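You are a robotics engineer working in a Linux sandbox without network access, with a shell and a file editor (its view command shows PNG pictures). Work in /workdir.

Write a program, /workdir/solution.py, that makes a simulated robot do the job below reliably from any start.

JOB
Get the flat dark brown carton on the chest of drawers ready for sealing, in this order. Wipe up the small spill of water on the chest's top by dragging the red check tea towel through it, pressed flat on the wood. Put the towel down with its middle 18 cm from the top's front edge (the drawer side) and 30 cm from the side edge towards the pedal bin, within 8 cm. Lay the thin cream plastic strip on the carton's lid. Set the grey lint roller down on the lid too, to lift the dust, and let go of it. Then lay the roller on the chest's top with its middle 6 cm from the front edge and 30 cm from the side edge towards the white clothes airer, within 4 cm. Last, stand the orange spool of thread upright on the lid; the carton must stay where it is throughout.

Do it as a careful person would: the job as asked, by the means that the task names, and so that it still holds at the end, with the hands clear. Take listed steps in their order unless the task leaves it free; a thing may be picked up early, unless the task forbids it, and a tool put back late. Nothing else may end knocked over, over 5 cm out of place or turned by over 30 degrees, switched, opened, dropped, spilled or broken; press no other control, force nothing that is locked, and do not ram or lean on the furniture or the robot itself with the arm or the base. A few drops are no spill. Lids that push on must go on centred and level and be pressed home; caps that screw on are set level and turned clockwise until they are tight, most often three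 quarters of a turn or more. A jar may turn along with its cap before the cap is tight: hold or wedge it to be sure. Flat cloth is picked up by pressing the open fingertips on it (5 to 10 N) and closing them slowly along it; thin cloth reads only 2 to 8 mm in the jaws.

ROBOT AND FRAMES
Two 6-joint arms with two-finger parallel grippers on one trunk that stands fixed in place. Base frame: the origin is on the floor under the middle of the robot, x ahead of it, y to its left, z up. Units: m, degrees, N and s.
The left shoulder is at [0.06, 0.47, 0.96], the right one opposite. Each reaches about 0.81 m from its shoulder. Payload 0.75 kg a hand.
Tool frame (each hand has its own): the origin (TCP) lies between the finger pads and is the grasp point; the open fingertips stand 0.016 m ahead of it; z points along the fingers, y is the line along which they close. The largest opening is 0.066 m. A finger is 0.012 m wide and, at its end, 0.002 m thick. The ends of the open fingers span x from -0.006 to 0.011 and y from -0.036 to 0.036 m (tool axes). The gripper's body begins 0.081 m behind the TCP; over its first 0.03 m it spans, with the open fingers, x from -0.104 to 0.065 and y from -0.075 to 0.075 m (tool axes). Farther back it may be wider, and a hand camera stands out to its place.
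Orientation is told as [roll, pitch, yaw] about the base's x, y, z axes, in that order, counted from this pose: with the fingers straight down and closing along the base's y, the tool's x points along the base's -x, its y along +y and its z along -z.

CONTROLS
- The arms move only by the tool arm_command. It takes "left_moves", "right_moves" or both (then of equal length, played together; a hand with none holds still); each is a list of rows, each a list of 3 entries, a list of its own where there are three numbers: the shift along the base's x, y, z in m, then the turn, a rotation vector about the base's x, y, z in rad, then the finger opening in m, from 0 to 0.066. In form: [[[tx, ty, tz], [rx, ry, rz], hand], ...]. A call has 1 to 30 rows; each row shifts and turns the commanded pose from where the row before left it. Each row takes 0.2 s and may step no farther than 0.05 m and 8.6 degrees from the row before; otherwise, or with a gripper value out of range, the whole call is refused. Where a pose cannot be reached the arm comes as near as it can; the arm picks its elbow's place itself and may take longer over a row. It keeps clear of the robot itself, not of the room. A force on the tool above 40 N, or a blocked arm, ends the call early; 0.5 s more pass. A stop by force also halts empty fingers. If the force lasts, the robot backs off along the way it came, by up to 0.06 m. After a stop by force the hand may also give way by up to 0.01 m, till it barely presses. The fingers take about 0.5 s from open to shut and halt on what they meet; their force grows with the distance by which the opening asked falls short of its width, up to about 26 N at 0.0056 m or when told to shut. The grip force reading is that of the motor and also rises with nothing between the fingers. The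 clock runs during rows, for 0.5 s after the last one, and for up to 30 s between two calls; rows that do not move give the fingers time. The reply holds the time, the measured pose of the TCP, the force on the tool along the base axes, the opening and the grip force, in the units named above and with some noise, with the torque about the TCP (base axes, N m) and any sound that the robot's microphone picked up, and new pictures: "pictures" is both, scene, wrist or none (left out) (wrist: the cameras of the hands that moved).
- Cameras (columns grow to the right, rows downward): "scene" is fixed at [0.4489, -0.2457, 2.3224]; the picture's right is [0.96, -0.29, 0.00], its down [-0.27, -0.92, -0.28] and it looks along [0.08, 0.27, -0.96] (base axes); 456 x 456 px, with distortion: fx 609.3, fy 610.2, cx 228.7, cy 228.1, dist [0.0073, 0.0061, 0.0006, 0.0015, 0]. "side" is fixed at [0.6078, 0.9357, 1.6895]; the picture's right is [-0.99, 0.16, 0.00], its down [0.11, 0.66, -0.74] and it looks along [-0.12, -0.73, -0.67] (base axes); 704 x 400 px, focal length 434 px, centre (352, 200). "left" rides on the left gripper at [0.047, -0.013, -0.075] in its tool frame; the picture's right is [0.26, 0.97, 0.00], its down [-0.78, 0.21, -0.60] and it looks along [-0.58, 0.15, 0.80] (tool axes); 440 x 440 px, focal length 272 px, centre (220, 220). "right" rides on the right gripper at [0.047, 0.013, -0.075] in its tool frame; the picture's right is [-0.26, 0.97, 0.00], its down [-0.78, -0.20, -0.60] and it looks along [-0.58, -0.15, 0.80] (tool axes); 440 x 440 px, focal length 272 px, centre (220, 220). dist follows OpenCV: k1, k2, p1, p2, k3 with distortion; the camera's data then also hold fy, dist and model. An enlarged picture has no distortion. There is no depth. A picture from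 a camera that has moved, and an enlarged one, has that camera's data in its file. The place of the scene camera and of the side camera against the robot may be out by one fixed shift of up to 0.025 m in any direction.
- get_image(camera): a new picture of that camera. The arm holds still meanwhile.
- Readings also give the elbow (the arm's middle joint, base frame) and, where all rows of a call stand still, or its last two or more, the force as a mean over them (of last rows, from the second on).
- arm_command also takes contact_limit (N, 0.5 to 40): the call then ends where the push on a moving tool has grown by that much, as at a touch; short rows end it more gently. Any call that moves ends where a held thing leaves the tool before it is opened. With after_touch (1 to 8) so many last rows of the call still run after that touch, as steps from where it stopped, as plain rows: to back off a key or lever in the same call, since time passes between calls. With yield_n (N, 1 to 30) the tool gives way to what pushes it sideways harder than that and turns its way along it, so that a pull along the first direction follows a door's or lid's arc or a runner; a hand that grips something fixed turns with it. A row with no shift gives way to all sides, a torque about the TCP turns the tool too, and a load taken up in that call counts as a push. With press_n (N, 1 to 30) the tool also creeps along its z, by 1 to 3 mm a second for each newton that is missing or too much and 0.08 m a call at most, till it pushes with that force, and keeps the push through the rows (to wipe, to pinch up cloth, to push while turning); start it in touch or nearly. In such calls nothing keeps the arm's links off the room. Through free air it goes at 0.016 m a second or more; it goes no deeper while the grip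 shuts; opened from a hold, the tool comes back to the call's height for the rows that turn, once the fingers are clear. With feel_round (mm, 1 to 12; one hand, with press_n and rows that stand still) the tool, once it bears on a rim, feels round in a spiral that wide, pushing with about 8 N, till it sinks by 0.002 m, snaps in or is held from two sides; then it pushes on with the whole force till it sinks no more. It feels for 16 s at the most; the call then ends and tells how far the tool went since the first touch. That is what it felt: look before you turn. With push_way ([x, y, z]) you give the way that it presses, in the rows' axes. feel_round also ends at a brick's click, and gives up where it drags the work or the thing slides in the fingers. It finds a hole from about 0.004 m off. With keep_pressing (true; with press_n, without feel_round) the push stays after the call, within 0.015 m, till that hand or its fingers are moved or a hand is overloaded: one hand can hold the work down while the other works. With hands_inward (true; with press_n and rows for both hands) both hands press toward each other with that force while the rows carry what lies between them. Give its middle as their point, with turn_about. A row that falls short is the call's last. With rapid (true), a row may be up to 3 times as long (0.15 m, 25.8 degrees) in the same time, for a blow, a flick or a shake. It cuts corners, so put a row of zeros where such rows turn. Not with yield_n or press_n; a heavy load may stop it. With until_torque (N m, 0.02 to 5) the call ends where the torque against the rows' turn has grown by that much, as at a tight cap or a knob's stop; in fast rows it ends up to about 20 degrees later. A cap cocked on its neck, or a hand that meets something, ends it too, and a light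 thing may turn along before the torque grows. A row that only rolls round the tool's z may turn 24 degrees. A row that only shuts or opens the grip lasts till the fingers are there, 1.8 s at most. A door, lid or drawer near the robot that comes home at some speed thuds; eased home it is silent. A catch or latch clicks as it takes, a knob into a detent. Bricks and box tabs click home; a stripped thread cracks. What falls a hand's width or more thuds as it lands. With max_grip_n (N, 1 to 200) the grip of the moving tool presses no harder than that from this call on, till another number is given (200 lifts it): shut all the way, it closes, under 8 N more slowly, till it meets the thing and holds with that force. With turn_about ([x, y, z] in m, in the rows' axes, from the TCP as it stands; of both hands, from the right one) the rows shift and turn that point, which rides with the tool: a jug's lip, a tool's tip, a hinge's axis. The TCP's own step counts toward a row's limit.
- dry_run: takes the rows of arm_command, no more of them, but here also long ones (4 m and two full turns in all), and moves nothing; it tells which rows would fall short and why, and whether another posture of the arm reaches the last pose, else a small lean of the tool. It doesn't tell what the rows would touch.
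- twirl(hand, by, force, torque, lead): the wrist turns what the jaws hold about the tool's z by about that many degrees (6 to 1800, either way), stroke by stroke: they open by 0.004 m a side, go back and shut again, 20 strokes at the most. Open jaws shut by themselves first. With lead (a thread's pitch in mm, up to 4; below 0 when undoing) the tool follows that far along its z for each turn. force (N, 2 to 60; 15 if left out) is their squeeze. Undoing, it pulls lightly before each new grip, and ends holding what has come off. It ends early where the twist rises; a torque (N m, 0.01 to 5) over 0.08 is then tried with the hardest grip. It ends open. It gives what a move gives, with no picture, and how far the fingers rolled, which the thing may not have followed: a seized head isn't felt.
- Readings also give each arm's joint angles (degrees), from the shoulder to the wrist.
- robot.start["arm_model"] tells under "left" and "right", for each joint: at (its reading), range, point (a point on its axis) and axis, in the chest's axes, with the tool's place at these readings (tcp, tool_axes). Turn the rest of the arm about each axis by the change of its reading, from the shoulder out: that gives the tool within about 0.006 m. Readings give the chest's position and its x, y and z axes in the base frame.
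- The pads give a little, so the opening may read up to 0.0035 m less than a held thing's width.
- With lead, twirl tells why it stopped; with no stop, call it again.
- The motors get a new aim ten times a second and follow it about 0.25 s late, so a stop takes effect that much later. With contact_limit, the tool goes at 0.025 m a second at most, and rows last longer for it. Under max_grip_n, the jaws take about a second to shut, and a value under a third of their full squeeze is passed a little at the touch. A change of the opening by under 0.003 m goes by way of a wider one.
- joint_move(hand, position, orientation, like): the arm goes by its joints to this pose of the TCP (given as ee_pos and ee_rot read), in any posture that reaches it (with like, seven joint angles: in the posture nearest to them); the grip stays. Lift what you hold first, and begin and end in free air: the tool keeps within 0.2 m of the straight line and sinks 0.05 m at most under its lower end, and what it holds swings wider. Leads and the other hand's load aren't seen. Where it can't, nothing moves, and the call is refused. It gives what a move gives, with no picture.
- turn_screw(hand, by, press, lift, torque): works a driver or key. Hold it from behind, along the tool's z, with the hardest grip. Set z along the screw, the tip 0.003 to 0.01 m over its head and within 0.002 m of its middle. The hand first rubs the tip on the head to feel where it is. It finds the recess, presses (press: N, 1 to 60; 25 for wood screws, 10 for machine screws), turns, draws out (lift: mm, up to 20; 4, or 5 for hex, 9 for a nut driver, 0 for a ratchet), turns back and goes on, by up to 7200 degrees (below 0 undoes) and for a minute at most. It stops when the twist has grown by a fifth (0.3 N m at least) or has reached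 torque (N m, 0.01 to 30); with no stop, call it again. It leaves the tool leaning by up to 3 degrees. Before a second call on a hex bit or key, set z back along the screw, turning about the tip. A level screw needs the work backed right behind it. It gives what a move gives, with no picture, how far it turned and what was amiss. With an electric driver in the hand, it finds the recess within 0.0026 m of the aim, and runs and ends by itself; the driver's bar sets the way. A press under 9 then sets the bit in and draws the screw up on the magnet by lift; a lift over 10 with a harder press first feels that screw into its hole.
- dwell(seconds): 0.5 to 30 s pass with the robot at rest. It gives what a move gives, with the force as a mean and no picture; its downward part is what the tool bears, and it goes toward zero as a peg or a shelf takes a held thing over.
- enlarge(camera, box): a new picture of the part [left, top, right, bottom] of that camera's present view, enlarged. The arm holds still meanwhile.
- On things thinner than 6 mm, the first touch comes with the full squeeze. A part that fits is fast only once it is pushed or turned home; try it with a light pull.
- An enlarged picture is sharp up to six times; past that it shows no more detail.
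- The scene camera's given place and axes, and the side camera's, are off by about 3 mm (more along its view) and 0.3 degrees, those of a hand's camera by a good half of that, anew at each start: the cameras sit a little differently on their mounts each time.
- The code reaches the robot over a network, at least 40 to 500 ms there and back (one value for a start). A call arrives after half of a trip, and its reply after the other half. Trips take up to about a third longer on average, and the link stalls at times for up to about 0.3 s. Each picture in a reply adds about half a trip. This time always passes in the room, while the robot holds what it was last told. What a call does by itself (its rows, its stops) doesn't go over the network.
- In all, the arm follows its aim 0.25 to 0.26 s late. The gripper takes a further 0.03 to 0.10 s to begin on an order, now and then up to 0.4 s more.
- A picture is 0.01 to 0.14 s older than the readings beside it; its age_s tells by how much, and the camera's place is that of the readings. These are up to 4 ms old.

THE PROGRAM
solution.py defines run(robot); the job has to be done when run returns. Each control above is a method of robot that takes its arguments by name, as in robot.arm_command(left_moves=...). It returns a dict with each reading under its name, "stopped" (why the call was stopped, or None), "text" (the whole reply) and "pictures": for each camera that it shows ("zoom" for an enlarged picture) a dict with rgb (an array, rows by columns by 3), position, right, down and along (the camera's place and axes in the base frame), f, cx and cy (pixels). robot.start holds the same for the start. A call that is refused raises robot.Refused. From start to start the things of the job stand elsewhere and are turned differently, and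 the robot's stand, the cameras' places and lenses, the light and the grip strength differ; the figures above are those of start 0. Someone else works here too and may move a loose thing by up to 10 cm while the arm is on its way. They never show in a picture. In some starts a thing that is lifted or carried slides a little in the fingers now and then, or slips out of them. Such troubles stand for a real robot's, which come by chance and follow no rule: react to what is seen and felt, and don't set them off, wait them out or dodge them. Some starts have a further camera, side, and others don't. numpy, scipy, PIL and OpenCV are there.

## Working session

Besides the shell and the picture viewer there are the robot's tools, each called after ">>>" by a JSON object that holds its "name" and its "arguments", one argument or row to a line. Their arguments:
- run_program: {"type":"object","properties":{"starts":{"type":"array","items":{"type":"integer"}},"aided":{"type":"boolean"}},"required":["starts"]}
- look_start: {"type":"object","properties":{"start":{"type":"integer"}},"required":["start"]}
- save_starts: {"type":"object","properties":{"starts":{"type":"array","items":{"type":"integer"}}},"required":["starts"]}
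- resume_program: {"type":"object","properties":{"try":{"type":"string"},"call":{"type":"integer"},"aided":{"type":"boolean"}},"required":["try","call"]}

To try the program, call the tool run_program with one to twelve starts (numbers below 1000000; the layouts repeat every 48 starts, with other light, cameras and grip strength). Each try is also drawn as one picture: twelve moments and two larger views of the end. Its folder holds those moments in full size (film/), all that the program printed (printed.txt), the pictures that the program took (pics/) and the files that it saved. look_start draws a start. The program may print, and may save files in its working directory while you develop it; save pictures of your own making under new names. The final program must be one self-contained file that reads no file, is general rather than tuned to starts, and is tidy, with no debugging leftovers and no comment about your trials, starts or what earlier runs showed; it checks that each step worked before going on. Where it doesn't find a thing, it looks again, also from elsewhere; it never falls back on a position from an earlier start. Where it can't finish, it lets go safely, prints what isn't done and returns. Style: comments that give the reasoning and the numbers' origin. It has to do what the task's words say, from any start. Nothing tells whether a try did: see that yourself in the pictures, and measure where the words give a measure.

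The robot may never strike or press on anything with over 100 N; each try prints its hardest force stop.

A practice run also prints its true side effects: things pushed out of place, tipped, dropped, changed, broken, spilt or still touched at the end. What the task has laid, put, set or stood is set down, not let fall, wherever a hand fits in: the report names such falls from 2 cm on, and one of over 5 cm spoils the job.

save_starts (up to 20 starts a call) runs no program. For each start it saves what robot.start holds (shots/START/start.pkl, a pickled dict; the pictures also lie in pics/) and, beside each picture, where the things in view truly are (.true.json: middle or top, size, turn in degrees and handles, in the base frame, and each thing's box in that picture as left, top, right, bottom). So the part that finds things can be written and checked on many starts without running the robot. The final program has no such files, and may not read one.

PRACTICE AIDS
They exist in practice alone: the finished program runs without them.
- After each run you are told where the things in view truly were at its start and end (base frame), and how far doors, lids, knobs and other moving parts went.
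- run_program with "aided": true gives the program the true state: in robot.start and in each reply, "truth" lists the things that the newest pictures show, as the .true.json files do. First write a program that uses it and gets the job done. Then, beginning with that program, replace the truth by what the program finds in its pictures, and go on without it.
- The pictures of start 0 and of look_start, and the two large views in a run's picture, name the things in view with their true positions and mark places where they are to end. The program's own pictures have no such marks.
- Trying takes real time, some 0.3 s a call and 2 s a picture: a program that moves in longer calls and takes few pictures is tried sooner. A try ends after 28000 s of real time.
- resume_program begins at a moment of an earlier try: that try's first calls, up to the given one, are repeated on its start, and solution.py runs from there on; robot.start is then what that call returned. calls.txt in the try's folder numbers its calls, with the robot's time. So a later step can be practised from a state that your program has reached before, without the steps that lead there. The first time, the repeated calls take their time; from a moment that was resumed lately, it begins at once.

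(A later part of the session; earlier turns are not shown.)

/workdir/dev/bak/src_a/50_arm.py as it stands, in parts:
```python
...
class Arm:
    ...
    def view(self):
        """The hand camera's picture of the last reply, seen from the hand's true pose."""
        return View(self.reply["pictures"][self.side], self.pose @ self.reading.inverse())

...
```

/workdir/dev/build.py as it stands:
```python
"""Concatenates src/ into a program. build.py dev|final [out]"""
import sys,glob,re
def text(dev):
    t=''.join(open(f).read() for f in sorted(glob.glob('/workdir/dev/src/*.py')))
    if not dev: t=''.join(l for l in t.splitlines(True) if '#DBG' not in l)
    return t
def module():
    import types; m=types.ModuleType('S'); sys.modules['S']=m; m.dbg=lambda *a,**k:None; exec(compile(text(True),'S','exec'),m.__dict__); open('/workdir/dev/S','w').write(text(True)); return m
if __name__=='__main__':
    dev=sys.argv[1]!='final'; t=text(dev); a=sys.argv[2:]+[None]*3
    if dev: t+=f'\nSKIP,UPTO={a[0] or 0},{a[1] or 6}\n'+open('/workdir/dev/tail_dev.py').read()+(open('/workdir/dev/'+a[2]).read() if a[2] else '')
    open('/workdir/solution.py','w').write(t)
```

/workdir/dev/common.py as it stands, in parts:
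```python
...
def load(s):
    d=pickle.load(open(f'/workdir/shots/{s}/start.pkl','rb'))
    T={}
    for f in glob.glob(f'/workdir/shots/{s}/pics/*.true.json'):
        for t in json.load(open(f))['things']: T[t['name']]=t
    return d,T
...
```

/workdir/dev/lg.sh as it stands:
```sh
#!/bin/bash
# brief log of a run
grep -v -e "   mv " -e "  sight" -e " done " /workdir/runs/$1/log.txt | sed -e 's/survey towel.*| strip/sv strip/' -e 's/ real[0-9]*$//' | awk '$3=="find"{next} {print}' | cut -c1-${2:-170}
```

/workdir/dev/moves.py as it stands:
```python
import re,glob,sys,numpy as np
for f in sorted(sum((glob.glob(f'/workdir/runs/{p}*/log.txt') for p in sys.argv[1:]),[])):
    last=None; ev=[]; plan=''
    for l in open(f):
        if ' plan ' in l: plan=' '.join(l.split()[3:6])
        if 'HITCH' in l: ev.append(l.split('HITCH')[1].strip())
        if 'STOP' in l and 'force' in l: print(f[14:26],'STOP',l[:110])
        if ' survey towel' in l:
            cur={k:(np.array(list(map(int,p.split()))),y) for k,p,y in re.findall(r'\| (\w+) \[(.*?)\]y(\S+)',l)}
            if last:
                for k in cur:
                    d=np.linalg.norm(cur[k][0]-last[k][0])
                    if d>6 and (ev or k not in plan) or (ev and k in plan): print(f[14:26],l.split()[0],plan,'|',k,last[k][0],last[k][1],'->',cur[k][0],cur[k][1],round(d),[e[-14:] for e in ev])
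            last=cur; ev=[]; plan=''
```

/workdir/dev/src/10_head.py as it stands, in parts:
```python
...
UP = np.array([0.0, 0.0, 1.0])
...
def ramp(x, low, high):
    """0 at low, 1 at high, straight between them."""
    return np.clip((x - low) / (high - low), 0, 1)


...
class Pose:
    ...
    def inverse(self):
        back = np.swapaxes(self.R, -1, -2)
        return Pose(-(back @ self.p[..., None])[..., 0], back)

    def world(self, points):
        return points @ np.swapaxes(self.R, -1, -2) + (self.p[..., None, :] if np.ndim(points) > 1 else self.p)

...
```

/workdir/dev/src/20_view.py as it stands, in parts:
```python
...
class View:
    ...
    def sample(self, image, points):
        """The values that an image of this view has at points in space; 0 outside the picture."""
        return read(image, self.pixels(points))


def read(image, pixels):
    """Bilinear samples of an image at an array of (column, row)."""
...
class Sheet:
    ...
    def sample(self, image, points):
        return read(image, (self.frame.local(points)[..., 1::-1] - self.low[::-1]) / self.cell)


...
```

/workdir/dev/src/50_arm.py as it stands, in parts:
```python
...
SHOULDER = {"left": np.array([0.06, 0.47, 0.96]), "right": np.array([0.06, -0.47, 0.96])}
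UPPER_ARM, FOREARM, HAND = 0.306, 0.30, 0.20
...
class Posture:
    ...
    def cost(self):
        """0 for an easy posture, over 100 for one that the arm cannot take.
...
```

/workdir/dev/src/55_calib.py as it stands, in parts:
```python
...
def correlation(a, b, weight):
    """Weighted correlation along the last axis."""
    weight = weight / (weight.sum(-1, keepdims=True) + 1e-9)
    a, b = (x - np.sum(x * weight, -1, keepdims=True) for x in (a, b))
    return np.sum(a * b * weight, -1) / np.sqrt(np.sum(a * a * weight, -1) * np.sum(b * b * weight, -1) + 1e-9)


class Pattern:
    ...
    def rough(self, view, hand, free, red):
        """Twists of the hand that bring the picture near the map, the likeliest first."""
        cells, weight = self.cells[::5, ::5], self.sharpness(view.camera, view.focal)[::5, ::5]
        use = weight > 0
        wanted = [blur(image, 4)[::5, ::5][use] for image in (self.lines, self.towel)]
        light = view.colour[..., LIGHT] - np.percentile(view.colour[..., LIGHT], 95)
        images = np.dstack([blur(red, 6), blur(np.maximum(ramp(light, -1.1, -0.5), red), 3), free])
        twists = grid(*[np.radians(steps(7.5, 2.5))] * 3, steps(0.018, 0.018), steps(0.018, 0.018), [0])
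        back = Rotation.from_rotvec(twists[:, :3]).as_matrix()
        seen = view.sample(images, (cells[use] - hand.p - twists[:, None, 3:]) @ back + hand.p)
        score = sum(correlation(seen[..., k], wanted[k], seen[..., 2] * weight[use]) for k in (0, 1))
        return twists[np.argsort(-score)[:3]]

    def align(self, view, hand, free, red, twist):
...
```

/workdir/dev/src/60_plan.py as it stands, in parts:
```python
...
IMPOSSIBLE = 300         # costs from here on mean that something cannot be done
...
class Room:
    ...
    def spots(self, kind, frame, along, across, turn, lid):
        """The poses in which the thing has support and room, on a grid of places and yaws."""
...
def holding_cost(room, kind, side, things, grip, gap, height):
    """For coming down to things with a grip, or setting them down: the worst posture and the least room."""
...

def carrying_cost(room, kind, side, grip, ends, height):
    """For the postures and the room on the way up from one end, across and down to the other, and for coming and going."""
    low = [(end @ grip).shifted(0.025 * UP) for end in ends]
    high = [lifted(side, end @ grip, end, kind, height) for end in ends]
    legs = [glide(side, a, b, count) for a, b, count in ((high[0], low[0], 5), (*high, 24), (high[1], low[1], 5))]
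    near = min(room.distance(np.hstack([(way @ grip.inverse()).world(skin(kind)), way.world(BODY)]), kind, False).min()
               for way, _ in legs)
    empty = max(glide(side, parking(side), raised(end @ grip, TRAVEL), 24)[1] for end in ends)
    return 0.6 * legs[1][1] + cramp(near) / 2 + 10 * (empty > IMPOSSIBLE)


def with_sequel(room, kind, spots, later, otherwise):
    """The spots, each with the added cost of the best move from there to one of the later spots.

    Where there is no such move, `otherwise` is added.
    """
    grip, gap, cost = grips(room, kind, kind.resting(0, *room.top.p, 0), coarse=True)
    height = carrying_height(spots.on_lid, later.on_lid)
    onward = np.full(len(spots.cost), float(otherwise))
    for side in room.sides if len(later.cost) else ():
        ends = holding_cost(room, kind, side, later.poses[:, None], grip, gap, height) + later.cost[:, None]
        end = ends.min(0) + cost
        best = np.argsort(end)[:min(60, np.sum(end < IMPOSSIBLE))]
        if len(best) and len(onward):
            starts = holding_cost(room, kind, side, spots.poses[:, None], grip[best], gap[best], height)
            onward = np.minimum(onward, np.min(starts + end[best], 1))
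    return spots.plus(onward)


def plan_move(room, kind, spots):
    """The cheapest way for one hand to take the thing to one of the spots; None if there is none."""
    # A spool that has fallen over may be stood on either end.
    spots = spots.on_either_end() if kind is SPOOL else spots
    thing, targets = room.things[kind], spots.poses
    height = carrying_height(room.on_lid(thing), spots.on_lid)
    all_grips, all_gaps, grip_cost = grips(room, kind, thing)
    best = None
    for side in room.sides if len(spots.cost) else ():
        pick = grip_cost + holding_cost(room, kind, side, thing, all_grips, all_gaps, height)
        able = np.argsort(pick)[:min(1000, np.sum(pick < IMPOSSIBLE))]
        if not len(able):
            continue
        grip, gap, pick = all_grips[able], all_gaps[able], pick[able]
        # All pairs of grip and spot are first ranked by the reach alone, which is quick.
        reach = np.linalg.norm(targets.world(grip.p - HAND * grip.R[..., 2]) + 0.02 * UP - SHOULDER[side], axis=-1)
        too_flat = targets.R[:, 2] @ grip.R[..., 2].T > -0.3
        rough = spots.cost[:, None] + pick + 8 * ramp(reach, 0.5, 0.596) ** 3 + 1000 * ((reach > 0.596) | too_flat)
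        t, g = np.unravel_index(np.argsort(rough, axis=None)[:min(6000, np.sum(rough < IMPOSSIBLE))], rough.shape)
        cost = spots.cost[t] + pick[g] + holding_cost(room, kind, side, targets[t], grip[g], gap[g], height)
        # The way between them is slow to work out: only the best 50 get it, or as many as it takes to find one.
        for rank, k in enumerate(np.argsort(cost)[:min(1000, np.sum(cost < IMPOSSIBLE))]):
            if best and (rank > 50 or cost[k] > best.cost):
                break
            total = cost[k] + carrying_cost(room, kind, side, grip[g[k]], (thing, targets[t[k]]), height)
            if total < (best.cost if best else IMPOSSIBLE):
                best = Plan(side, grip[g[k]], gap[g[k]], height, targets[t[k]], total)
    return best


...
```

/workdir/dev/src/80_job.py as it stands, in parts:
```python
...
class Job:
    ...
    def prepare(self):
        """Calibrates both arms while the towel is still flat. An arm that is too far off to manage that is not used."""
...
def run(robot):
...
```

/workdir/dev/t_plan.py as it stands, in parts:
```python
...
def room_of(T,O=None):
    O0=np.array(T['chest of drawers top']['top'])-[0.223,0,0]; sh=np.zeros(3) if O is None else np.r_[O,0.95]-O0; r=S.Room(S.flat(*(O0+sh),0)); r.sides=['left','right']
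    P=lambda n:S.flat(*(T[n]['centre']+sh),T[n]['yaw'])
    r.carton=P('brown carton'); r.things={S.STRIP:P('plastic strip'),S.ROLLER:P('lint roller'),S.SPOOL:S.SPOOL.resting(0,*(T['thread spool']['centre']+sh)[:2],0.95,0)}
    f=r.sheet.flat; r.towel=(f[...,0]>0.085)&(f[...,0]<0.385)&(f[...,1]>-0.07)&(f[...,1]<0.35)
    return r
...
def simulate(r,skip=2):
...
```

>>> {"name": "run_program", "arguments": {
  "starts": [22,23,24,27,28,29,30,32,33,34,54,60],
  "aided": true
}}

```text
start 22: the program ran to its end; ended at 359 s after 200 calls; force stops 0; side effects: none; picture: runs/027_start22/film.png
truly, at the start (base frame, m): red check tea towel middle [0.632, 0.302, 0.951]; chest of drawers top top [0.573, 0.2, 0.95], turned -90.0 degrees; plastic strip middle [0.359, -0.04, 0.956], turned 85.0 degrees; brown carton middle [0.6, -0.06, 0.987], turned 180.0 degrees; lint roller middle [0.391, 0.503, 0.976], turned 110.0 degrees; thread spool middle [0.39, -0.17, 0.971], turned 90.0 degrees; top chest drawer middle [0.506, 0.2, 0.81], slid to 0.0 (shut 0.0, open 0.343)
truly, at the end (base frame, m): red check tea towel middle [0.555, 0.298, 0.953]; chest of drawers top top [0.573, 0.2, 0.95], turned -90.0 degrees; plastic strip middle [0.588, -0.044, 1.031], turned 135.0 degrees; brown carton middle [0.6, -0.06, 0.987], turned -180.0 degrees; lint roller middle [0.406, 0.093, 0.976], turned 70.0 degrees; thread spool middle [0.45, -0.084, 1.046], turned 89.0 degrees
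truly, parts that move: top chest drawer slides from 0 (shut) to 343 (open) mm: 0 at the start, 0 to 0 on the way, 0 at the end; second chest drawer slides from 0 (shut) to 343 (open) mm: 0 at the start, 0 to 0 on the way, 0 at the end
Looking again: the spool is not where it was.
All done.

start 23: the program ran to its end; ended at 342 s after 198 calls; force stops 0; side effects: none; picture: runs/027_start23/film.png
truly, at the start (base frame, m): red check tea towel middle [0.632, 0.202, 0.951]; chest of drawers top top [0.573, 0.1, 0.95], turned -90.0 degrees; plastic strip middle [0.385, -0.138, 0.956], turned -98.0 degrees; brown carton middle [0.6, -0.16, 0.987], turned 180.0 degrees; lint roller middle [0.403, 0.319, 0.976], turned -90.0 degrees; thread spool middle [0.39, -0.27, 0.971], turned 90.0 degrees; top chest drawer middle [0.506, 0.1, 0.81], slid to 0.0 (shut 0.0, open 0.343)
truly, at the end (base frame, m): red check tea towel middle [0.565, 0.202, 0.954]; chest of drawers top top [0.573, 0.1, 0.95], turned -90.0 degrees; plastic strip middle [0.519, -0.116, 1.031], turned -165.0 degrees; brown carton middle [0.6, -0.159, 0.987], turned 180.0 degrees; lint roller middle [0.398, -0.003, 0.976], turned 69.0 degrees; thread spool middle [0.493, -0.189, 1.046], turned 90.0 degrees
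truly, parts that move: top chest drawer slides from 0 (shut) to 343 (open) mm: 0 at the start, 0 to 0 on the way, 0 at the end; second chest drawer slides from 0 (shut) to 343 (open) mm: 0 at the start, 0 to 0 on the way, 0 at the end
All done.

start 24: the program ran to its end; ended at 263 s after 174 calls; force stops 0; side effects: none; picture: runs/027_start24/film.png
truly, at the start (base frame, m): red check tea towel middle [0.632, 0.302, 0.951]; chest of drawers top top [0.573, 0.2, 0.95], turned -90.0 degrees; plastic strip middle [0.375, -0.04, 0.956], turned 90.0 degrees; brown carton middle [0.6, -0.06, 0.987], turned 180.0 degrees; lint roller middle [0.424, 0.485, 0.976], turned 96.0 degrees; thread spool middle [0.36, -0.178, 0.971], turned -101.0 degrees; top chest drawer middle [0.506, 0.2, 0.81], slid to 0.0 (shut 0.0, open 0.343)
truly, at the end (base frame, m): red check tea towel middle [0.577, 0.304, 0.951]; chest of drawers top top [0.573, 0.2, 0.95], turned -90.0 degrees; plastic strip middle [0.644, -0.049, 1.031], turned 135.0 degrees; brown carton middle [0.6, -0.06, 0.987], turned -180.0 degrees; lint roller middle [0.393, 0.093, 0.976], turned 71.0 degrees; thread spool middle [0.479, -0.09, 1.046], turned -71.0 degrees
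truly, parts that move: top chest drawer slides from 0 (shut) to 343 (open) mm: 0 at the start, 0 to 0 on the way, 0 at the end; second chest drawer slides from 0 (shut) to 343 (open) mm: 0 at the start, 0 to 0 on the way, 0 at the end
All done.

start 27: the program ran to its end; ended at 324 s after 180 calls; force stops 0; side effects: none; picture: runs/027_start27/film.png
truly, at the start (base frame, m): red check tea towel middle [0.632, -0.198, 0.951]; chest of drawers top top [0.573, -0.3, 0.95], turned -90.0 degrees; plastic strip middle [0.375, -0.54, 0.956], turned 90.0 degrees; brown carton middle [0.6, -0.56, 0.987], turned -180.0 degrees; lint roller middle [0.393, -0.002, 0.976], turned 112.0 degrees; thread spool middle [0.382, -0.684, 0.971], turned 120.0 degrees; top chest drawer middle [0.506, -0.3, 0.81], slid to 0.0 (shut 0.0, open 0.343)
truly, at the end (base frame, m): red check tea towel middle [0.575, -0.186, 0.952]; chest of drawers top top [0.573, -0.3, 0.95], turned -90.0 degrees; plastic strip middle [0.555, -0.616, 1.031], turned -180.0 degrees; brown carton middle [0.6, -0.56, 0.987], turned -180.0 degrees; lint roller middle [0.404, -0.396, 0.976], turned 20.0 degrees; thread spool middle [0.485, -0.543, 1.046], turned 120.0 degrees
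truly, parts that move: top chest drawer slides from 0 (shut) to 343 (open) mm: 0 at the start, 0 to 0 on the way, 0 at the end; second chest drawer slides from 0 (shut) to 343 (open) mm: 0 at the start, 0 to 0 on the way, 0 at the end
Looking again: the strip is not where it was.
All done.

start 28: the program ran to its end; ended at 311 s after 186 calls; force stops 0; side effects: none; picture: runs/027_start28/film.png
truly, at the start (base frame, m): red check tea towel middle [0.632, 0.302, 0.951]; chest of drawers top top [0.573, 0.2, 0.95], turned -90.0 degrees; plastic strip middle [0.375, -0.04, 0.956], turned 90.0 degrees; brown carton middle [0.6, -0.06, 0.987], turned 180.0 degrees; lint roller middle [0.383, 0.465, 0.976], turned 78.0 degrees; thread spool middle [0.365, -0.158, 0.971], turned -82.0 degrees; top chest drawer middle [0.506, 0.2, 0.81], slid to 0.0 (shut 0.0, open 0.343)
truly, at the end (base frame, m): red check tea towel middle [0.557, 0.299, 0.954]; chest of drawers top top [0.573, 0.2, 0.95], turned -90.0 degrees; plastic strip middle [0.517, -0.088, 1.031], turned 31.0 degrees; brown carton middle [0.599, -0.059, 0.987], turned 180.0 degrees; lint roller middle [0.408, 0.096, 0.976], turned 0.0 degrees; thread spool middle [0.452, -0.047, 1.046], turned -84.0 degrees
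truly, parts that move: top chest drawer slides from 0 (shut) to 343 (open) mm: 0 at the start, 0 to 0 on the way, 0 at the end; second chest drawer slides from 0 (shut) to 343 (open) mm: 0 at the start, 0 to 0 on the way, 0 at the end
All done.

start 29: the program did not end by itself; ended at 123 s after 70 calls; force stops 0; side effects: none; picture: runs/027_start29/film.png
truly, at the start (base frame, m): red check tea towel middle [0.582, 0.152, 0.951]; chest of drawers top top [0.523, 0.05, 0.95], turned -90.0 degrees; plastic strip middle [0.325, -0.19, 0.956], turned 90.0 degrees; brown carton middle [0.548, -0.238, 0.987], turned -169.0 degrees; lint roller middle [0.343, 0.362, 0.976], turned 106.0 degrees; thread spool middle [0.316, -0.329, 0.971], turned 61.0 degrees
truly, at the end (base frame, m): red check tea towel middle [0.515, 0.145, 0.955]; chest of drawers top top [0.523, 0.05, 0.95], turned -90.0 degrees; plastic strip middle [0.325, -0.19, 0.956], turned 90.0 degrees; brown carton middle [0.548, -0.238, 0.987], turned -169.0 degrees; lint roller middle [0.343, 0.362, 0.976], turned 106.0 degrees; thread spool middle [0.316, -0.329, 0.971], turned 61.0 degrees
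truly, parts that move: top chest drawer slides from 0 (shut) to 343 (open) mm: 0 at the start, 0 to 0 on the way, 0 at the end; second chest drawer slides from 0 (shut) to 343 (open) mm: 0 at the start, 0 to 0 on the way, 0 at the end

start 30: the program ran to its end; ended at 310 s after 189 calls; force stops 0; side effects: none; picture: runs/027_start30/film.png
truly, at the start (base frame, m): red check tea towel middle [0.582, 0.352, 0.951]; chest of drawers top top [0.523, 0.25, 0.95], turned -90.0 degrees; plastic strip middle [0.321, 0.022, 0.956], turned -78.0 degrees; brown carton middle [0.55, -0.01, 0.987], turned 180.0 degrees; lint roller middle [0.353, 0.505, 0.976], turned 94.0 degrees; thread spool middle [0.329, -0.116, 0.971], turned -140.0 degrees; top chest drawer middle [0.456, 0.25, 0.81], slid to 0.0 (shut 0.0, open 0.343)
truly, at the end (base frame, m): red check tea towel middle [0.504, 0.344, 0.954]; chest of drawers top top [0.523, 0.25, 0.95], turned -90.0 degrees; plastic strip middle [0.546, 0.003, 1.031], turned -46.0 degrees; brown carton middle [0.548, -0.012, 0.987], turned -180.0 degrees; lint roller middle [0.359, 0.146, 0.976], turned 60.0 degrees; thread spool middle [0.432, -0.055, 1.046], turned -140.0 degrees
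truly, parts that move: top chest drawer slides from 0 (shut) to 343 (open) mm: 0 at the start, 0 to 0 on the way, 0 at the end; second chest drawer slides from 0 (shut) to 343 (open) mm: 0 at the start, 0 to 0 on the way, 0 at the end
All done.

start 32: the program ran to its end; ended at 487 s after 218 calls; force stops 0; side effects: none; picture: runs/027_start32/film.png
truly, at the start (base frame, m): red check tea towel middle [0.582, 0.152, 0.951]; chest of drawers top top [0.523, 0.05, 0.95], turned -90.0 degrees; plastic strip middle [0.325, -0.19, 0.956], turned 90.0 degrees; brown carton middle [0.554, -0.277, 0.987], turned -1.0 degrees; lint roller middle [0.353, 0.255, 0.976], turned 106.0 degrees; thread spool middle [0.325, -0.318, 0.971], turned 37.0 degrees; top chest drawer middle [0.456, 0.05, 0.81], slid to 0.0 (shut 0.0, open 0.343)
truly, at the end (base frame, m): red check tea towel middle [0.508, 0.149, 0.954]; chest of drawers top top [0.523, 0.05, 0.95], turned -90.0 degrees; plastic strip middle [0.463, -0.236, 1.031], turned 29.0 degrees; brown carton middle [0.554, -0.277, 0.987], turned -1.0 degrees; lint roller middle [0.361, -0.057, 0.976], turned 80.0 degrees; thread spool middle [0.506, -0.296, 1.046], turned 36.0 degrees
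truly, parts that move: top chest drawer slides from 0 (shut) to 343 (open) mm: 0 at the start, 0 to 0 on the way, 0 at the end; second chest drawer slides from 0 (shut) to 343 (open) mm: 0 at the start, 0 to 0 on the way, 0 at the end
All done.

start 33: the program ran to its end; ended at 442 s after 214 calls; force stops 0; side effects: none; picture: runs/027_start33/film.png
truly, at the start (base frame, m): red check tea towel middle [0.632, 0.202, 0.951]; chest of drawers top top [0.573, 0.1, 0.95], turned -90.0 degrees; plastic strip middle [0.379, -0.135, 0.956], turned 87.0 degrees; brown carton middle [0.602, -0.185, 0.987], turned -177.0 degrees; lint roller middle [0.395, 0.419, 0.976], turned 105.0 degrees; thread spool middle [0.385, -0.276, 0.971], turned 159.0 degrees; top chest drawer middle [0.506, 0.1, 0.81], slid to 0.0 (shut 0.0, open 0.343)
truly, at the end (base frame, m): red check tea towel middle [0.56, 0.194, 0.956]; chest of drawers top top [0.573, 0.1, 0.95], turned -90.0 degrees; plastic strip middle [0.587, -0.196, 1.031], turned 48.0 degrees; brown carton middle [0.602, -0.185, 0.987], turned -177.0 degrees; lint roller middle [0.4, -0.016, 0.976], turned 20.0 degrees; thread spool middle [0.484, -0.203, 1.046], turned 163.0 degrees
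truly, parts that move: top chest drawer slides from 0 (shut) to 343 (open) mm: 0 at the start, 0 to 0 on the way, 0 at the end; second chest drawer slides from 0 (shut) to 343 (open) mm: 0 at the start, 0 to 0 on the way, 0 at the end
All done.

start 34: the program ran to its end; ended at 386 s after 220 calls; force stops 0; side effects: none; picture: runs/027_start34/film.png
truly, at the start (base frame, m): red check tea towel middle [0.632, 0.202, 0.951]; chest of drawers top top [0.573, 0.1, 0.95], turned -90.0 degrees; plastic strip middle [0.377, -0.13, 0.956], turned -93.0 degrees; brown carton middle [0.6, -0.16, 0.987], turned 180.0 degrees; lint roller middle [0.422, 0.417, 0.976], turned -95.0 degrees; thread spool middle [0.386, -0.258, 0.971], turned -118.0 degrees; top chest drawer middle [0.506, 0.1, 0.81], slid to 0.0 (shut 0.0, open 0.343)
truly, at the end (base frame, m): red check tea towel middle [0.556, 0.193, 0.955]; chest of drawers top top [0.573, 0.1, 0.95], turned -90.0 degrees; plastic strip middle [0.601, -0.177, 1.031], turned -134.0 degrees; brown carton middle [0.6, -0.16, 0.987], turned 180.0 degrees; lint roller middle [0.397, -0.015, 0.976], turned 70.0 degrees; thread spool middle [0.5, -0.188, 1.046], turned -118.0 degrees
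truly, parts that move: top chest drawer slides from 0 (shut) to 343 (open) mm: 0 at the start, 0 to 0 on the way, 0 at the end; second chest drawer slides from 0 (shut) to 343 (open) mm: 0 at the start, 0 to 0 on the way, 0 at the end
All done.

start 54: the program ran to its end; ended at 330 s after 204 calls; force stops 0; side effects: none; picture: runs/027_start54/film.png
truly, at the start (base frame, m): red check tea towel middle [0.732, 0.252, 0.951]; chest of drawers top top [0.673, 0.15, 0.95], turned -90.0 degrees; plastic strip middle [0.475, -0.09, 0.956], turned 90.0 degrees; brown carton middle [0.7, -0.11, 0.987], turned 180.0 degrees; lint roller middle [0.486, 0.364, 0.976], turned 101.0 degrees; thread spool middle [0.49, -0.22, 0.971], turned 90.0 degrees
truly, at the end (base frame, m): red check tea towel middle [0.678, 0.261, 0.952]; chest of drawers top top [0.673, 0.15, 0.95], turned -90.0 degrees; plastic strip middle [0.684, -0.128, 1.031], turned 45.0 degrees; brown carton middle [0.703, -0.107, 0.987], turned 179.0 degrees; lint roller middle [0.497, 0.058, 0.976], turned -108.0 degrees; thread spool middle [0.57, -0.149, 1.046], turned 73.0 degrees
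truly, parts that move: top chest drawer slides from 0 (shut) to 343 (open) mm: 0 at the start, 0 to 0 on the way, 0 at the end; second chest drawer slides from 0 (shut) to 343 (open) mm: 0 at the start, 0 to 0 on the way, 0 at the end
All done.

start 60: the program ran to its end; ended at 361 s after 219 calls; force stops 0; side effects: none; picture: runs/027_start60/film.png
truly, at the start (base frame, m): red check tea towel middle [0.632, 0.252, 0.951]; chest of drawers top top [0.573, 0.15, 0.95], turned -90.0 degrees; plastic strip middle [0.373, -0.061, 0.956], turned 95.0 degrees; brown carton middle [0.582, -0.144, 0.987], turned 0.0 degrees; lint roller middle [0.42, 0.375, 0.976], turned 96.0 degrees; thread spool middle [0.363, -0.211, 0.971], turned -49.0 degrees; top chest drawer middle [0.506, 0.15, 0.81], slid to 0.0 (shut 0.0, open 0.343)
truly, at the end (base frame, m): red check tea towel middle [0.557, 0.246, 0.955]; chest of drawers top top [0.573, 0.15, 0.95], turned -90.0 degrees; plastic strip middle [0.625, -0.122, 1.031], turned 32.0 degrees; brown carton middle [0.582, -0.144, 0.987], turned 0.0 degrees; lint roller middle [0.397, 0.042, 0.976], turned 71.0 degrees; thread spool middle [0.48, -0.171, 1.046], turned -34.0 degrees
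truly, parts that move: top chest drawer slides from 0 (shut) to 343 (open) mm: 0 at the start, 0 to 0 on the way, 0 at the end; second chest drawer slides from 0 (shut) to 343 (open) mm: 0 at the start, 0 to 0 on the way, 0 at the end
All done.
```

```bash
cd /workdir/runs/027_start29; ls -la; tail -8 log.txt | cut -c1-220; cat printed.txt; tail -4 calls.txt; free -m; cat /sys/fs/cgroup/memory.max /sys/fs/cgroup/memory.peak 2>/dev/null; cat /sys/fs/cgroup/memory.events 2>/dev/null; for s in 22 23 24 27 28 30 32 33 34 54 60; do tail -1 ../027_start$s/log.txt; done
```

```text
total 1104
drwxr-xr-x  4 agent agent    4096 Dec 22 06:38 .
drwxr-xr-x 80 agent agent    4096 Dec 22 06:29 ..
-rw-r--r--  1 agent agent    1447 Jan  1  1970 calls.txt
drwxr-xr-x  2 agent agent    4096 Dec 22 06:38 film
-rw-r--r--  1 agent agent 1005568 Jan  1  1970 film.png
-rw-r--r--  1 agent agent    5515 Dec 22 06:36 log.txt
drwxr-xr-x  2 agent agent    4096 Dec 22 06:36 pics
-rw-r--r--  1 agent agent       0 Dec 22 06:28 printed.txt
-rw-r--r--  1 agent agent   91600 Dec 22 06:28 solution.py
 64 116.0     mv l 2 [166 87 48] e[-0 0 -7] 1.1d F [-10, 11, -6] g 0.0451 r0.518    
 65 117.6     mv l 5 [139 108 173] e[6 -6 -14] 1.3d F [0, 0, -8] g 0.0451 r0.561    
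 66 120.2     mv l 10 [-198 139 219] e[0 -1 19] 2.0d F [3, -13, 10] g 0.0638 r0.492    
 68 120.2   find roller 0.00/0.88 err[-3 9 -1] 0deg tilt0
 69 120.2   find spool 0.00/0.91 err[0 -0 0] tilt0
 70 120.2   find strip 0.00/0.96 err[1 0 0] 0deg tilt0
 70 120.2 survey towel [229 114] true [215 95 5]y t carton err[2 2 0] 0deg tilt0 [248 -288 37]y-169.0 t0 | strip [25 -240 6]y90.0 t0 | roller [43 312 26]y106.0 t0 | spool [16 -379 21]y61.0 t0 real465
 70 120.2 done put the towel in its place
67 120.3 s get_image
68 121.4 s enlarge
69 122.7 s enlarge
70 123.3 s enlarge
               total        used        free      shared  buff/cache   available
Mem:            3984         361        3511          13         339        3623
Swap:              0           0           0
200 354.2 end real1037 cpu85
198 339.3 end real1046 cpu116
174 259.7 end real782 cpu72
180 320.2 end real935 cpu102
186 307.6 end real926 cpu78
189 306.8 end real953 cpu83
218 481.7 end real1373 cpu186
214 435.6 end real1300 cpu129
220 381.9 end real1193 cpu133
204 327.2 end real973 cpu112
219 357.8 end real1189 cpu133
```

```bash
cd /workdir/dev; dmesg 2>/dev/null | tail -5; cat > t_mem.py <<'E'
from t_plan import *
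import tracemalloc,resource,functools
tracemalloc.start(); PK={}
def wrap(o,n):
    f=getattr(o,n)
    def g(*a,**k):
        base=tracemalloc.get_traced_memory()[0]; tracemalloc.reset_peak(); t=time.time(); r=f(*a,**k); e=PK.setdefault(n,[0,0,0]); e[0]=max(e[0],(tracemalloc.get_traced_memory()[1]-base)>>20); e[1]+=time.time()-t; e[2]+=1; return r
    setattr(o,n,g)
for n in('holding_cost','grips','carrying_cost','plan_drag','plan_look'): wrap(S,n)
wrap(S.Room,'spots')
for s in map(int,sys.argv[1:]):
    d,T=load(s); r=room_of(T); t=time.time(); print(simulate(r),time.time()-t); print(PK, resource.getrusage(0).ru_maxrss>>10)
E
python t_mem.py 29
```

```text
['str r c7 g54 x60 t0 l0 r48/51', 'RELAY rol l c7 g66 x35 t-9 l8 r38/49', 'rol r c5 g66 x60 t40 l0 r54/40', 'rol r c2 g65 x20 t21 l8 r50/48', 'spo r c1 g62 x4 t20 l0 r30/49'] 142.04984998703003
{'spots': [28, 0.5913295745849609, 11], 'grips': [61, 1.4027161598205566, 15], 'holding_cost': [1245, 121.97974061965942, 53], 'carrying_cost': [0, 13.49245834350586, 246]} 1350
```

```bash
cd /workdir/dev; python - <<'E'
p='src/60_plan.py'; t=open(p).read()
t=t.replace('''def carrying_cost(''','''def holding_table(room, kind, side, things, grip, gap, height):
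    """The holding cost for each pose (rows) with each grip (columns), worked out in portions to save memory."""
    rows = 1 + 3000 // len(gap)
    return np.vstack([holding_cost(room, kind, side, things[k:k + rows, None], grip, gap, height)
                      for k in range(0, len(things.p), rows)])


def carrying_cost(''')
t=t.replace("ends = holding_cost(room, kind, side, later.poses[:, None], grip, gap, height) + later.cost[:, None]","ends = holding_table(room, kind, side, later.poses, grip, gap, height) + later.cost[:, None]")
t=t.replace("starts = holding_cost(room, kind, side, spots.poses[:, None], grip[best], gap[best], height)","starts = holding_table(room, kind, side, spots.poses, grip[best], gap[best], height)")
open(p,'w').write(t)
E
cat > t_mem.py <<'E'
from t_plan import *
import tracemalloc,resource,functools
tracemalloc.start(); PK={}
def wrap(o,n):
    f=getattr(o,n)
    def g(*a,**k):
        base=tracemalloc.get_traced_memory()[0]; tracemalloc.reset_peak(); t=time.time(); r=f(*a,**k); e=PK.setdefault(n,[0,0,0]); e[0]=max(e[0],(tracemalloc.get_traced_memory()[1]-base)>>20); e[1]=round(e[1]+time.time()-t,1); e[2]+=1; return r
    setattr(o,n,g)
for n in('holding_cost','grips','carrying_cost','plan_drag','plan_look'): wrap(S,n)
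wrap(S.Room,'spots')
for s in map(int,sys.argv[1:]):
    d,T=load(s); r=room_of(T); t=time.time(); print(simulate(r),time.time()-t); print(PK, resource.getrusage(0).ru_maxrss>>10)
E
python t_mem.py 29; cat fake.py
```

```text
['str r c7 g54 x60 t0 l0 r48/51', 'RELAY rol l c7 g66 x35 t-9 l8 r38/49', 'rol r c5 g66 x60 t40 l0 r54/40', 'rol r c2 g65 x20 t21 l8 r50/48', 'spo r c1 g62 x4 t20 l0 r30/49'] 126.16064810752869
{'spots': [28, 0.7, 11], 'grips': [61, 1.1, 15], 'holding_cost': [36, 100.6, 1583], 'carrying_cost': [0, 15.0, 246]} 360
"""Stand-in robot for smoke tests: ideal arms, frozen scene; each step is entered once."""
from common import *; import sys,importlib.util,os
from scipy.spatial.transform import Rotation as Rot
os.makedirs('/tmp/fk',exist_ok=True); os.chdir('/tmp/fk'); open('log.txt','w')
sp=importlib.util.spec_from_file_location('solution','/workdir/solution.py'); S=importlib.util.module_from_spec(sp); sys.modules['solution']=S; sp.loader.exec_module(S)
class Fake:
    class Refused(Exception): pass
    def __init__(s,n):
        s.start,T=load(n); s.start['truth']=list(T.values()); s.st=dict(s.start); s.sc=s.start['pictures']['scene']; s.P={}; s.cam={}; s.w=0.026
        for h in('left','right'):
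            s.P[h]=S.Pose(np.array(s.st[h+'_ee_pos']),Rot.from_euler('xyz',s.st[h+'_ee_rot'],degrees=True).as_matrix()@S.DOWN); s.cam[h]=s.P[h].inverse()@S.View(s.start['pictures'][h]).camera
    def render(s,pos,R,f,cx,cy,n,z):
        u,v=np.meshgrid(np.arange(n)+.5,np.arange(n)+.5); d=np.dstack([(u-cx)/f,(v-cy)/f,0*u+1])@R.T
        W=pos+d*((z-pos[2])/np.minimum(d[...,2],-0.01))[...,None]; q=proj(s.sc,W).astype(np.float32)-.5
        return dict(rgb=cv2.remap(s.sc['rgb'],q[...,0],q[...,1],cv2.INTER_CUBIC),position=pos,right=R[:,0],down=R[:,1],along=R[:,2],f=f,cx=cx,cy=cy)
    def get_image(s,camera):
        if camera=='scene': return {'pictures':{camera:s.sc}}
        c=s.P[camera]@s.cam[camera]; return {'pictures':{camera:s.render(c.p,c.R,272,220,220,440,0.955)}}
    def enlarge(s,camera,box):
        c=S.View(s.sc).camera; k=456/(box[2]-box[0]); return {'pictures':{'zoom':s.render(c.p,c.R,s.sc['f']*k,(s.sc['cx']-box[0])*k,(s.sc['cy']-box[1])*k,456,0.95)}}
    def arm_command(s,pictures='none',**kw):
        pics={}
        for h in s.P:
            if h+'_moves' not in kw: continue
            assert 1<=len(kw[h+'_moves'])<=30
            for t,r,g in kw[h+'_moves']:
                assert np.linalg.norm(t)<=0.05 and np.linalg.norm(r)<=np.radians(8.6) and 0<=g<=0.066,(t,r,g)
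                s.P[h]=s.P[h].twisted(np.r_[r,t]); s.st['clock']+=0.2
            s.st['clock']+=0.7
            s.st.update({h+'_ee_pos':s.P[h].p,h+'_ee_rot':Rot.from_matrix(s.P[h].R@S.DOWN).as_euler('xyz',True),h+'_finger_gap':max(g,s.w)})
            c=s.P[h]@s.cam[h]
            if pictures!='none': pics[h]=s.render(c.p,c.R,272,220,220,440,0.96)
        if pictures=='both': pics['scene']=s.sc
        return dict(s.st,pictures=pics,stopped=None)
f=Fake(int(sys.argv[1])); job=S.Job(S.Rec(f)); S.TRIES=9
for k in (S.STRIP,S.ROLLER,S.SPOOL): k.sharp=(0.05,0.05)
job.prepare()
for step,w in zip(job.steps(),(0.002,0.002,0.014,0.05,0.05,0.02)):
    f.w=w
    try: job.work(step)
    except S.GiveUp as e: print(step.name,e)
```

```bash
cd /workdir/dev; cat > t_prof.py <<'E'
from t_plan import *
import cProfile,pstats
d,T=load(int(sys.argv[1])); r=room_of(T)
cProfile.run('print(simulate(r))','/tmp/prof'); pstats.Stats('/tmp/prof').sort_stats('tottime').print_stats(10)
E
python t_prof.py 29 | cut -c1-150 | tail -22
```

```text
['str r c7 g54 x60 t0 l0 r48/51', 'RELAY rol l c7 g66 x35 t-9 l8 r38/49', 'rol r c5 g66 x60 t40 l0 r54/40', 'rol r c2 g65 x20 t21 l8 r50/48', 'spo r c
Tue Dec 22 06:59:05 2026    /tmp/prof

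         5457888 function calls in 73.880 seconds

   Ordered by: internal time
   List reduced from 271 to 10 due to restriction <10>

   ncalls  tottime  percall  cumtime  percall filename:lineno(function)
     9765   19.549    0.002   25.669    0.003 S:771(box_distance)
    12684   12.979    0.001   13.104    0.001 S:82(world)
   209754    9.241    0.000    9.241    0.000 {method 'reduce' of 'numpy.ufunc' objects}
     4530    6.399    0.001    6.519    0.001 S:674(fingers)
     6492    2.301    0.000    7.335    0.001 S:491(__init__)
     9765    2.068    0.000    2.068    0.000 {built-in method numpy.ascontiguousarray}
     3838    1.202    0.000    1.204    0.000 S:72(__matmul__)
    21179    1.023    0.000    6.428    0.000 S:484(angle_about)
```

```bash
cd /workdir/dev; python - <<'E'
p='src/60_plan.py'; t=open(p).read()
t=t.replace('''        reach = np.linalg.norm(targets.world(grip.p - HAND * grip.R[..., 2]) + 0.02 * UP - SHOULDER[side], axis=-1)
        too_flat = targets.R[:, 2] @ grip.R[..., 2].T > -0.3
        rough = spots.cost[:, None] + pick + 8 * ramp(reach, 0.5, 0.596) ** 3 + 1000 * ((reach > 0.596) | too_flat)
''','''        reach = np.float32(cdist(targets.inverse().world(SHOULDER[side] - 0.02 * UP), grip.p - HAND * grip.R[..., 2]))
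        too_flat = targets.R[:, 2] @ grip.R[..., 2].T > -0.3
        rough = 8 * ramp(reach, 0.5, 0.596) ** 3 + np.float32(spots.cost[:, None]) + np.float32(pick)
        rough[(reach > 0.596) | too_flat] = IMPOSSIBLE
''')
open(p,'w').write(t)
p='src/10_head.py'; t=open(p).read()
t=t.replace("from scipy.spatial.transform import","from scipy.spatial.distance import cdist\nfrom scipy.spatial.transform import")
open(p,'w').write(t)
t=open('fake.py').read()
t=t.replace("job.prepare()\n","""import tracemalloc,resource,time
PK={}
def wrap(o,n):
    f=getattr(o,n)
    def g(*a,**k):
        base=tracemalloc.get_traced_memory()[0]; tracemalloc.reset_peak(); t=time.time(); r=f(*a,**k); e=PK.setdefault(n,[0,0,0]); e[0]=max(e[0],(tracemalloc.get_traced_memory()[1]-base)>>20); e[1]=round(e[1]+time.time()-t,1); e[2]+=1; return r
    setattr(o,n,g)
if len(sys.argv)>2:
    tracemalloc.start()
    for n in('find_chest','search','plan_move','with_sequel','plan_drag','plan_look','find_towel','dullness'): wrap(S,n)
    wrap(S.Pattern,'rough'); wrap(S.Pattern,'align'); wrap(S.Eyes,'close_look'); wrap(S.Eyes,'confirm')
job.prepare()
""")+"print(PK,resource.getrusage(0).ru_maxrss>>10)\n"
open('fake.py','w').write(t)
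E
python build.py dev; timeout 560 python fake.py 29 m
```

```text
Looking again: the roller is not where it was.
{'find_chest': [135, 0.9, 1], 'find_towel': [7, 0.6, 8], 'search': [19, 51.7, 104], 'confirm': [2, 2.9, 24], 'plan_look': [9, 1.4, 6], 'rough': [327, 2.7, 2], 'align': [14, 2.9, 12], 'dullness': [12, 0.1, 2], 'plan_drag': [2, 3.6, 16], 'with_sequel': [17, 109.8, 4], 'plan_move': [90, 25.2, 9], 'close_look': [29, 4.6, 10]} 465
```

```bash
cd /workdir/dev; python - <<'E'
p='src/55_calib.py'; t=open(p).read()
t=t.replace('''        back = Rotation.from_rotvec(twists[:, :3]).as_matrix()
        seen = view.sample(images, (cells[use] - hand.p - twists[:, None, 3:]) @ back + hand.p)
        score = sum(correlation(seen[..., k], wanted[k], seen[..., 2] * weight[use]) for k in (0, 1))
        return twists[np.argsort(-score)[:3]]
''','''        scores = []
        for some in np.array_split(twists, 20):
            back = Rotation.from_rotvec(some[:, :3]).as_matrix()
            seen = view.sample(images, (cells[use] - hand.p - some[:, None, 3:]) @ back + hand.p)
            scores.extend(sum(correlation(seen[..., k], wanted[k], seen[..., 2] * weight[use]) for k in (0, 1)))
        return twists[np.argsort(scores)[:-4:-1]]
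''')
open(p,'w').write(t)
E
python build.py dev; timeout 560 python fake.py 3 m; python moves.py 027
```

```text
Looking again: the roller is not where it was.
Looking again: the spool is not where it was.
{'find_chest': [135, 1.2, 1], 'find_towel': [7, 0.2, 8], 'search': [19, 47.3, 102], 'confirm': [2, 3.9, 24], 'plan_look': [9, 1.3, 6], 'rough': [23, 1.6, 2], 'align': [14, 4.0, 12], 'dullness': [12, 0.0, 2], 'plan_drag': [2, 2.6, 16], 'with_sequel': [17, 21.1, 2], 'plan_move': [91, 14.5, 5], 'close_look': [29, 3.5, 8]} 239
027_start22/ 170 spool right c3 | spool [  40 -370   21] 90.0 -> [  40 -370   21] 90.0 0 ['t where it was']
027_start24/ 114 roller left c18 | strip [ 228 -249   81] 135.0 -> [ 294 -249   81] 135.0 66 []
027_start27/ 65 strip right c9 | strip [  25 -240    6] 90.0 -> [  39 -182    6] 90.0 60 ['t where it was']
```

```bash
cd /workdir/dev; for s in 22 27 32 33 34; do echo == $s; ./lg.sh 027_start$s 150 | grep -v -e " at off" -e " down off" -e "  over " -e " cal " -e "hover .* 45 " -e " sv " -e pinch -e " left " | cut -c1-130 | grep -e plan -e HITCH -e again -e LOST -e drag; done; grep -h -e " plan " ../runs/027_*/log.txt | awk '{print $4,$5,$6,$7,$8}' | sort | uniq -c | sort -k1,1nr | head -0
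```

```text
== 22
161 290.1 plan spool right  c3 g62 x4 t30 l0 r0.39/0.51 >[115 -304 97] y-0
164 302.5 HITCH the spool is not where it was
170 306.7 again stand the spool on the lid
170 306.7 plan spool right  c3 g62 x4 t30 l0 r0.39/0.51 >[115 -304 97] y-0
== 27
 32  39.9 drag right [186 -70]y-10t15r0.48 [64 10]y-37t0r0.44 [63 31]y-39t5r0.44 [64 -20]y-34t0r0.43 [64 15]y-37t0r0.44 [146 8]y-2
 53  87.8 plan strip right  c9 g28 x-4 t17 l8 r0.37/0.51 >[175 -321 81] y0
 59 118.4 HITCH the strip is not where it was
 65 124.1 again lay the strip on the lid
 65 124.1 plan strip right  c3 g54 x45 t20 l0 r0.39/0.49 >[205 -321 81] y-180
 95 184.0 plan roller right  c6 g66 x19 t25 l16 r0.54/0.48 >[160 -246 101] y-0
124 240.2 plan roller right  c1 g65 x20 t17 l8 r0.50/0.38 >[55 -95 25] y20
152 279.1 plan spool right  c1 g62 x4 t10 l0 r0.42/0.48 >[130 -246 97] y0
== 32
 71 146.6 plan strip right  c7 g28 x-4 t17 l8 r0.39/0.49 >[167 -283 81] y29
129 302.0 again set the roller on the lid
129 302.0 plan roller right  c5 g66 x20 t26 l8 r0.53/0.48 >[195 -344 101] y29
159 379.8 plan roller right  c2 g65 x20 t26 l8 r0.48/0.48 >[60 -100 25] y80
189 430.8 plan spool right  c1 g62 x4 t20 l0 r0.32/0.49 >[210 -344 97] y-1
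== 33
 70 141.8 plan strip right  c11 g34 x-66 t21 l8 r0.41/0.54 >[241 -288 81] y48
128 285.5 again set the roller on the lid
128 285.5 plan roller right  c10 g65 x16 t38 l24 r0.55/0.48 >[136 -293 101] y48
156 342.6 plan roller right  c4 g65 x20 t30 l0 r0.51/0.54 >[55 -105 25] y20
184 389.0 plan spool right  c2 g62 x4 t30 l0 r0.34/0.49 >[136 -294 97] y3
== 34
 72 122.0 plan strip right  c12 g34 x-66 t21 l8 r0.40/0.55 >[251 -271 81] y45
132 257.1 again set the roller on the lid
132 257.1 plan roller right  c14 g65 x16 t38 l24 r0.56/0.46 >[131 -302 101] y60
162 306.7 plan roller right  c5 g66 x34 t29 l16 r0.50/0.54 >[50 -110 25] y70
190 343.3 plan spool right  c2 g62 x4 t30 l0 r0.34/0.49 >[145 -286 97] y0
```

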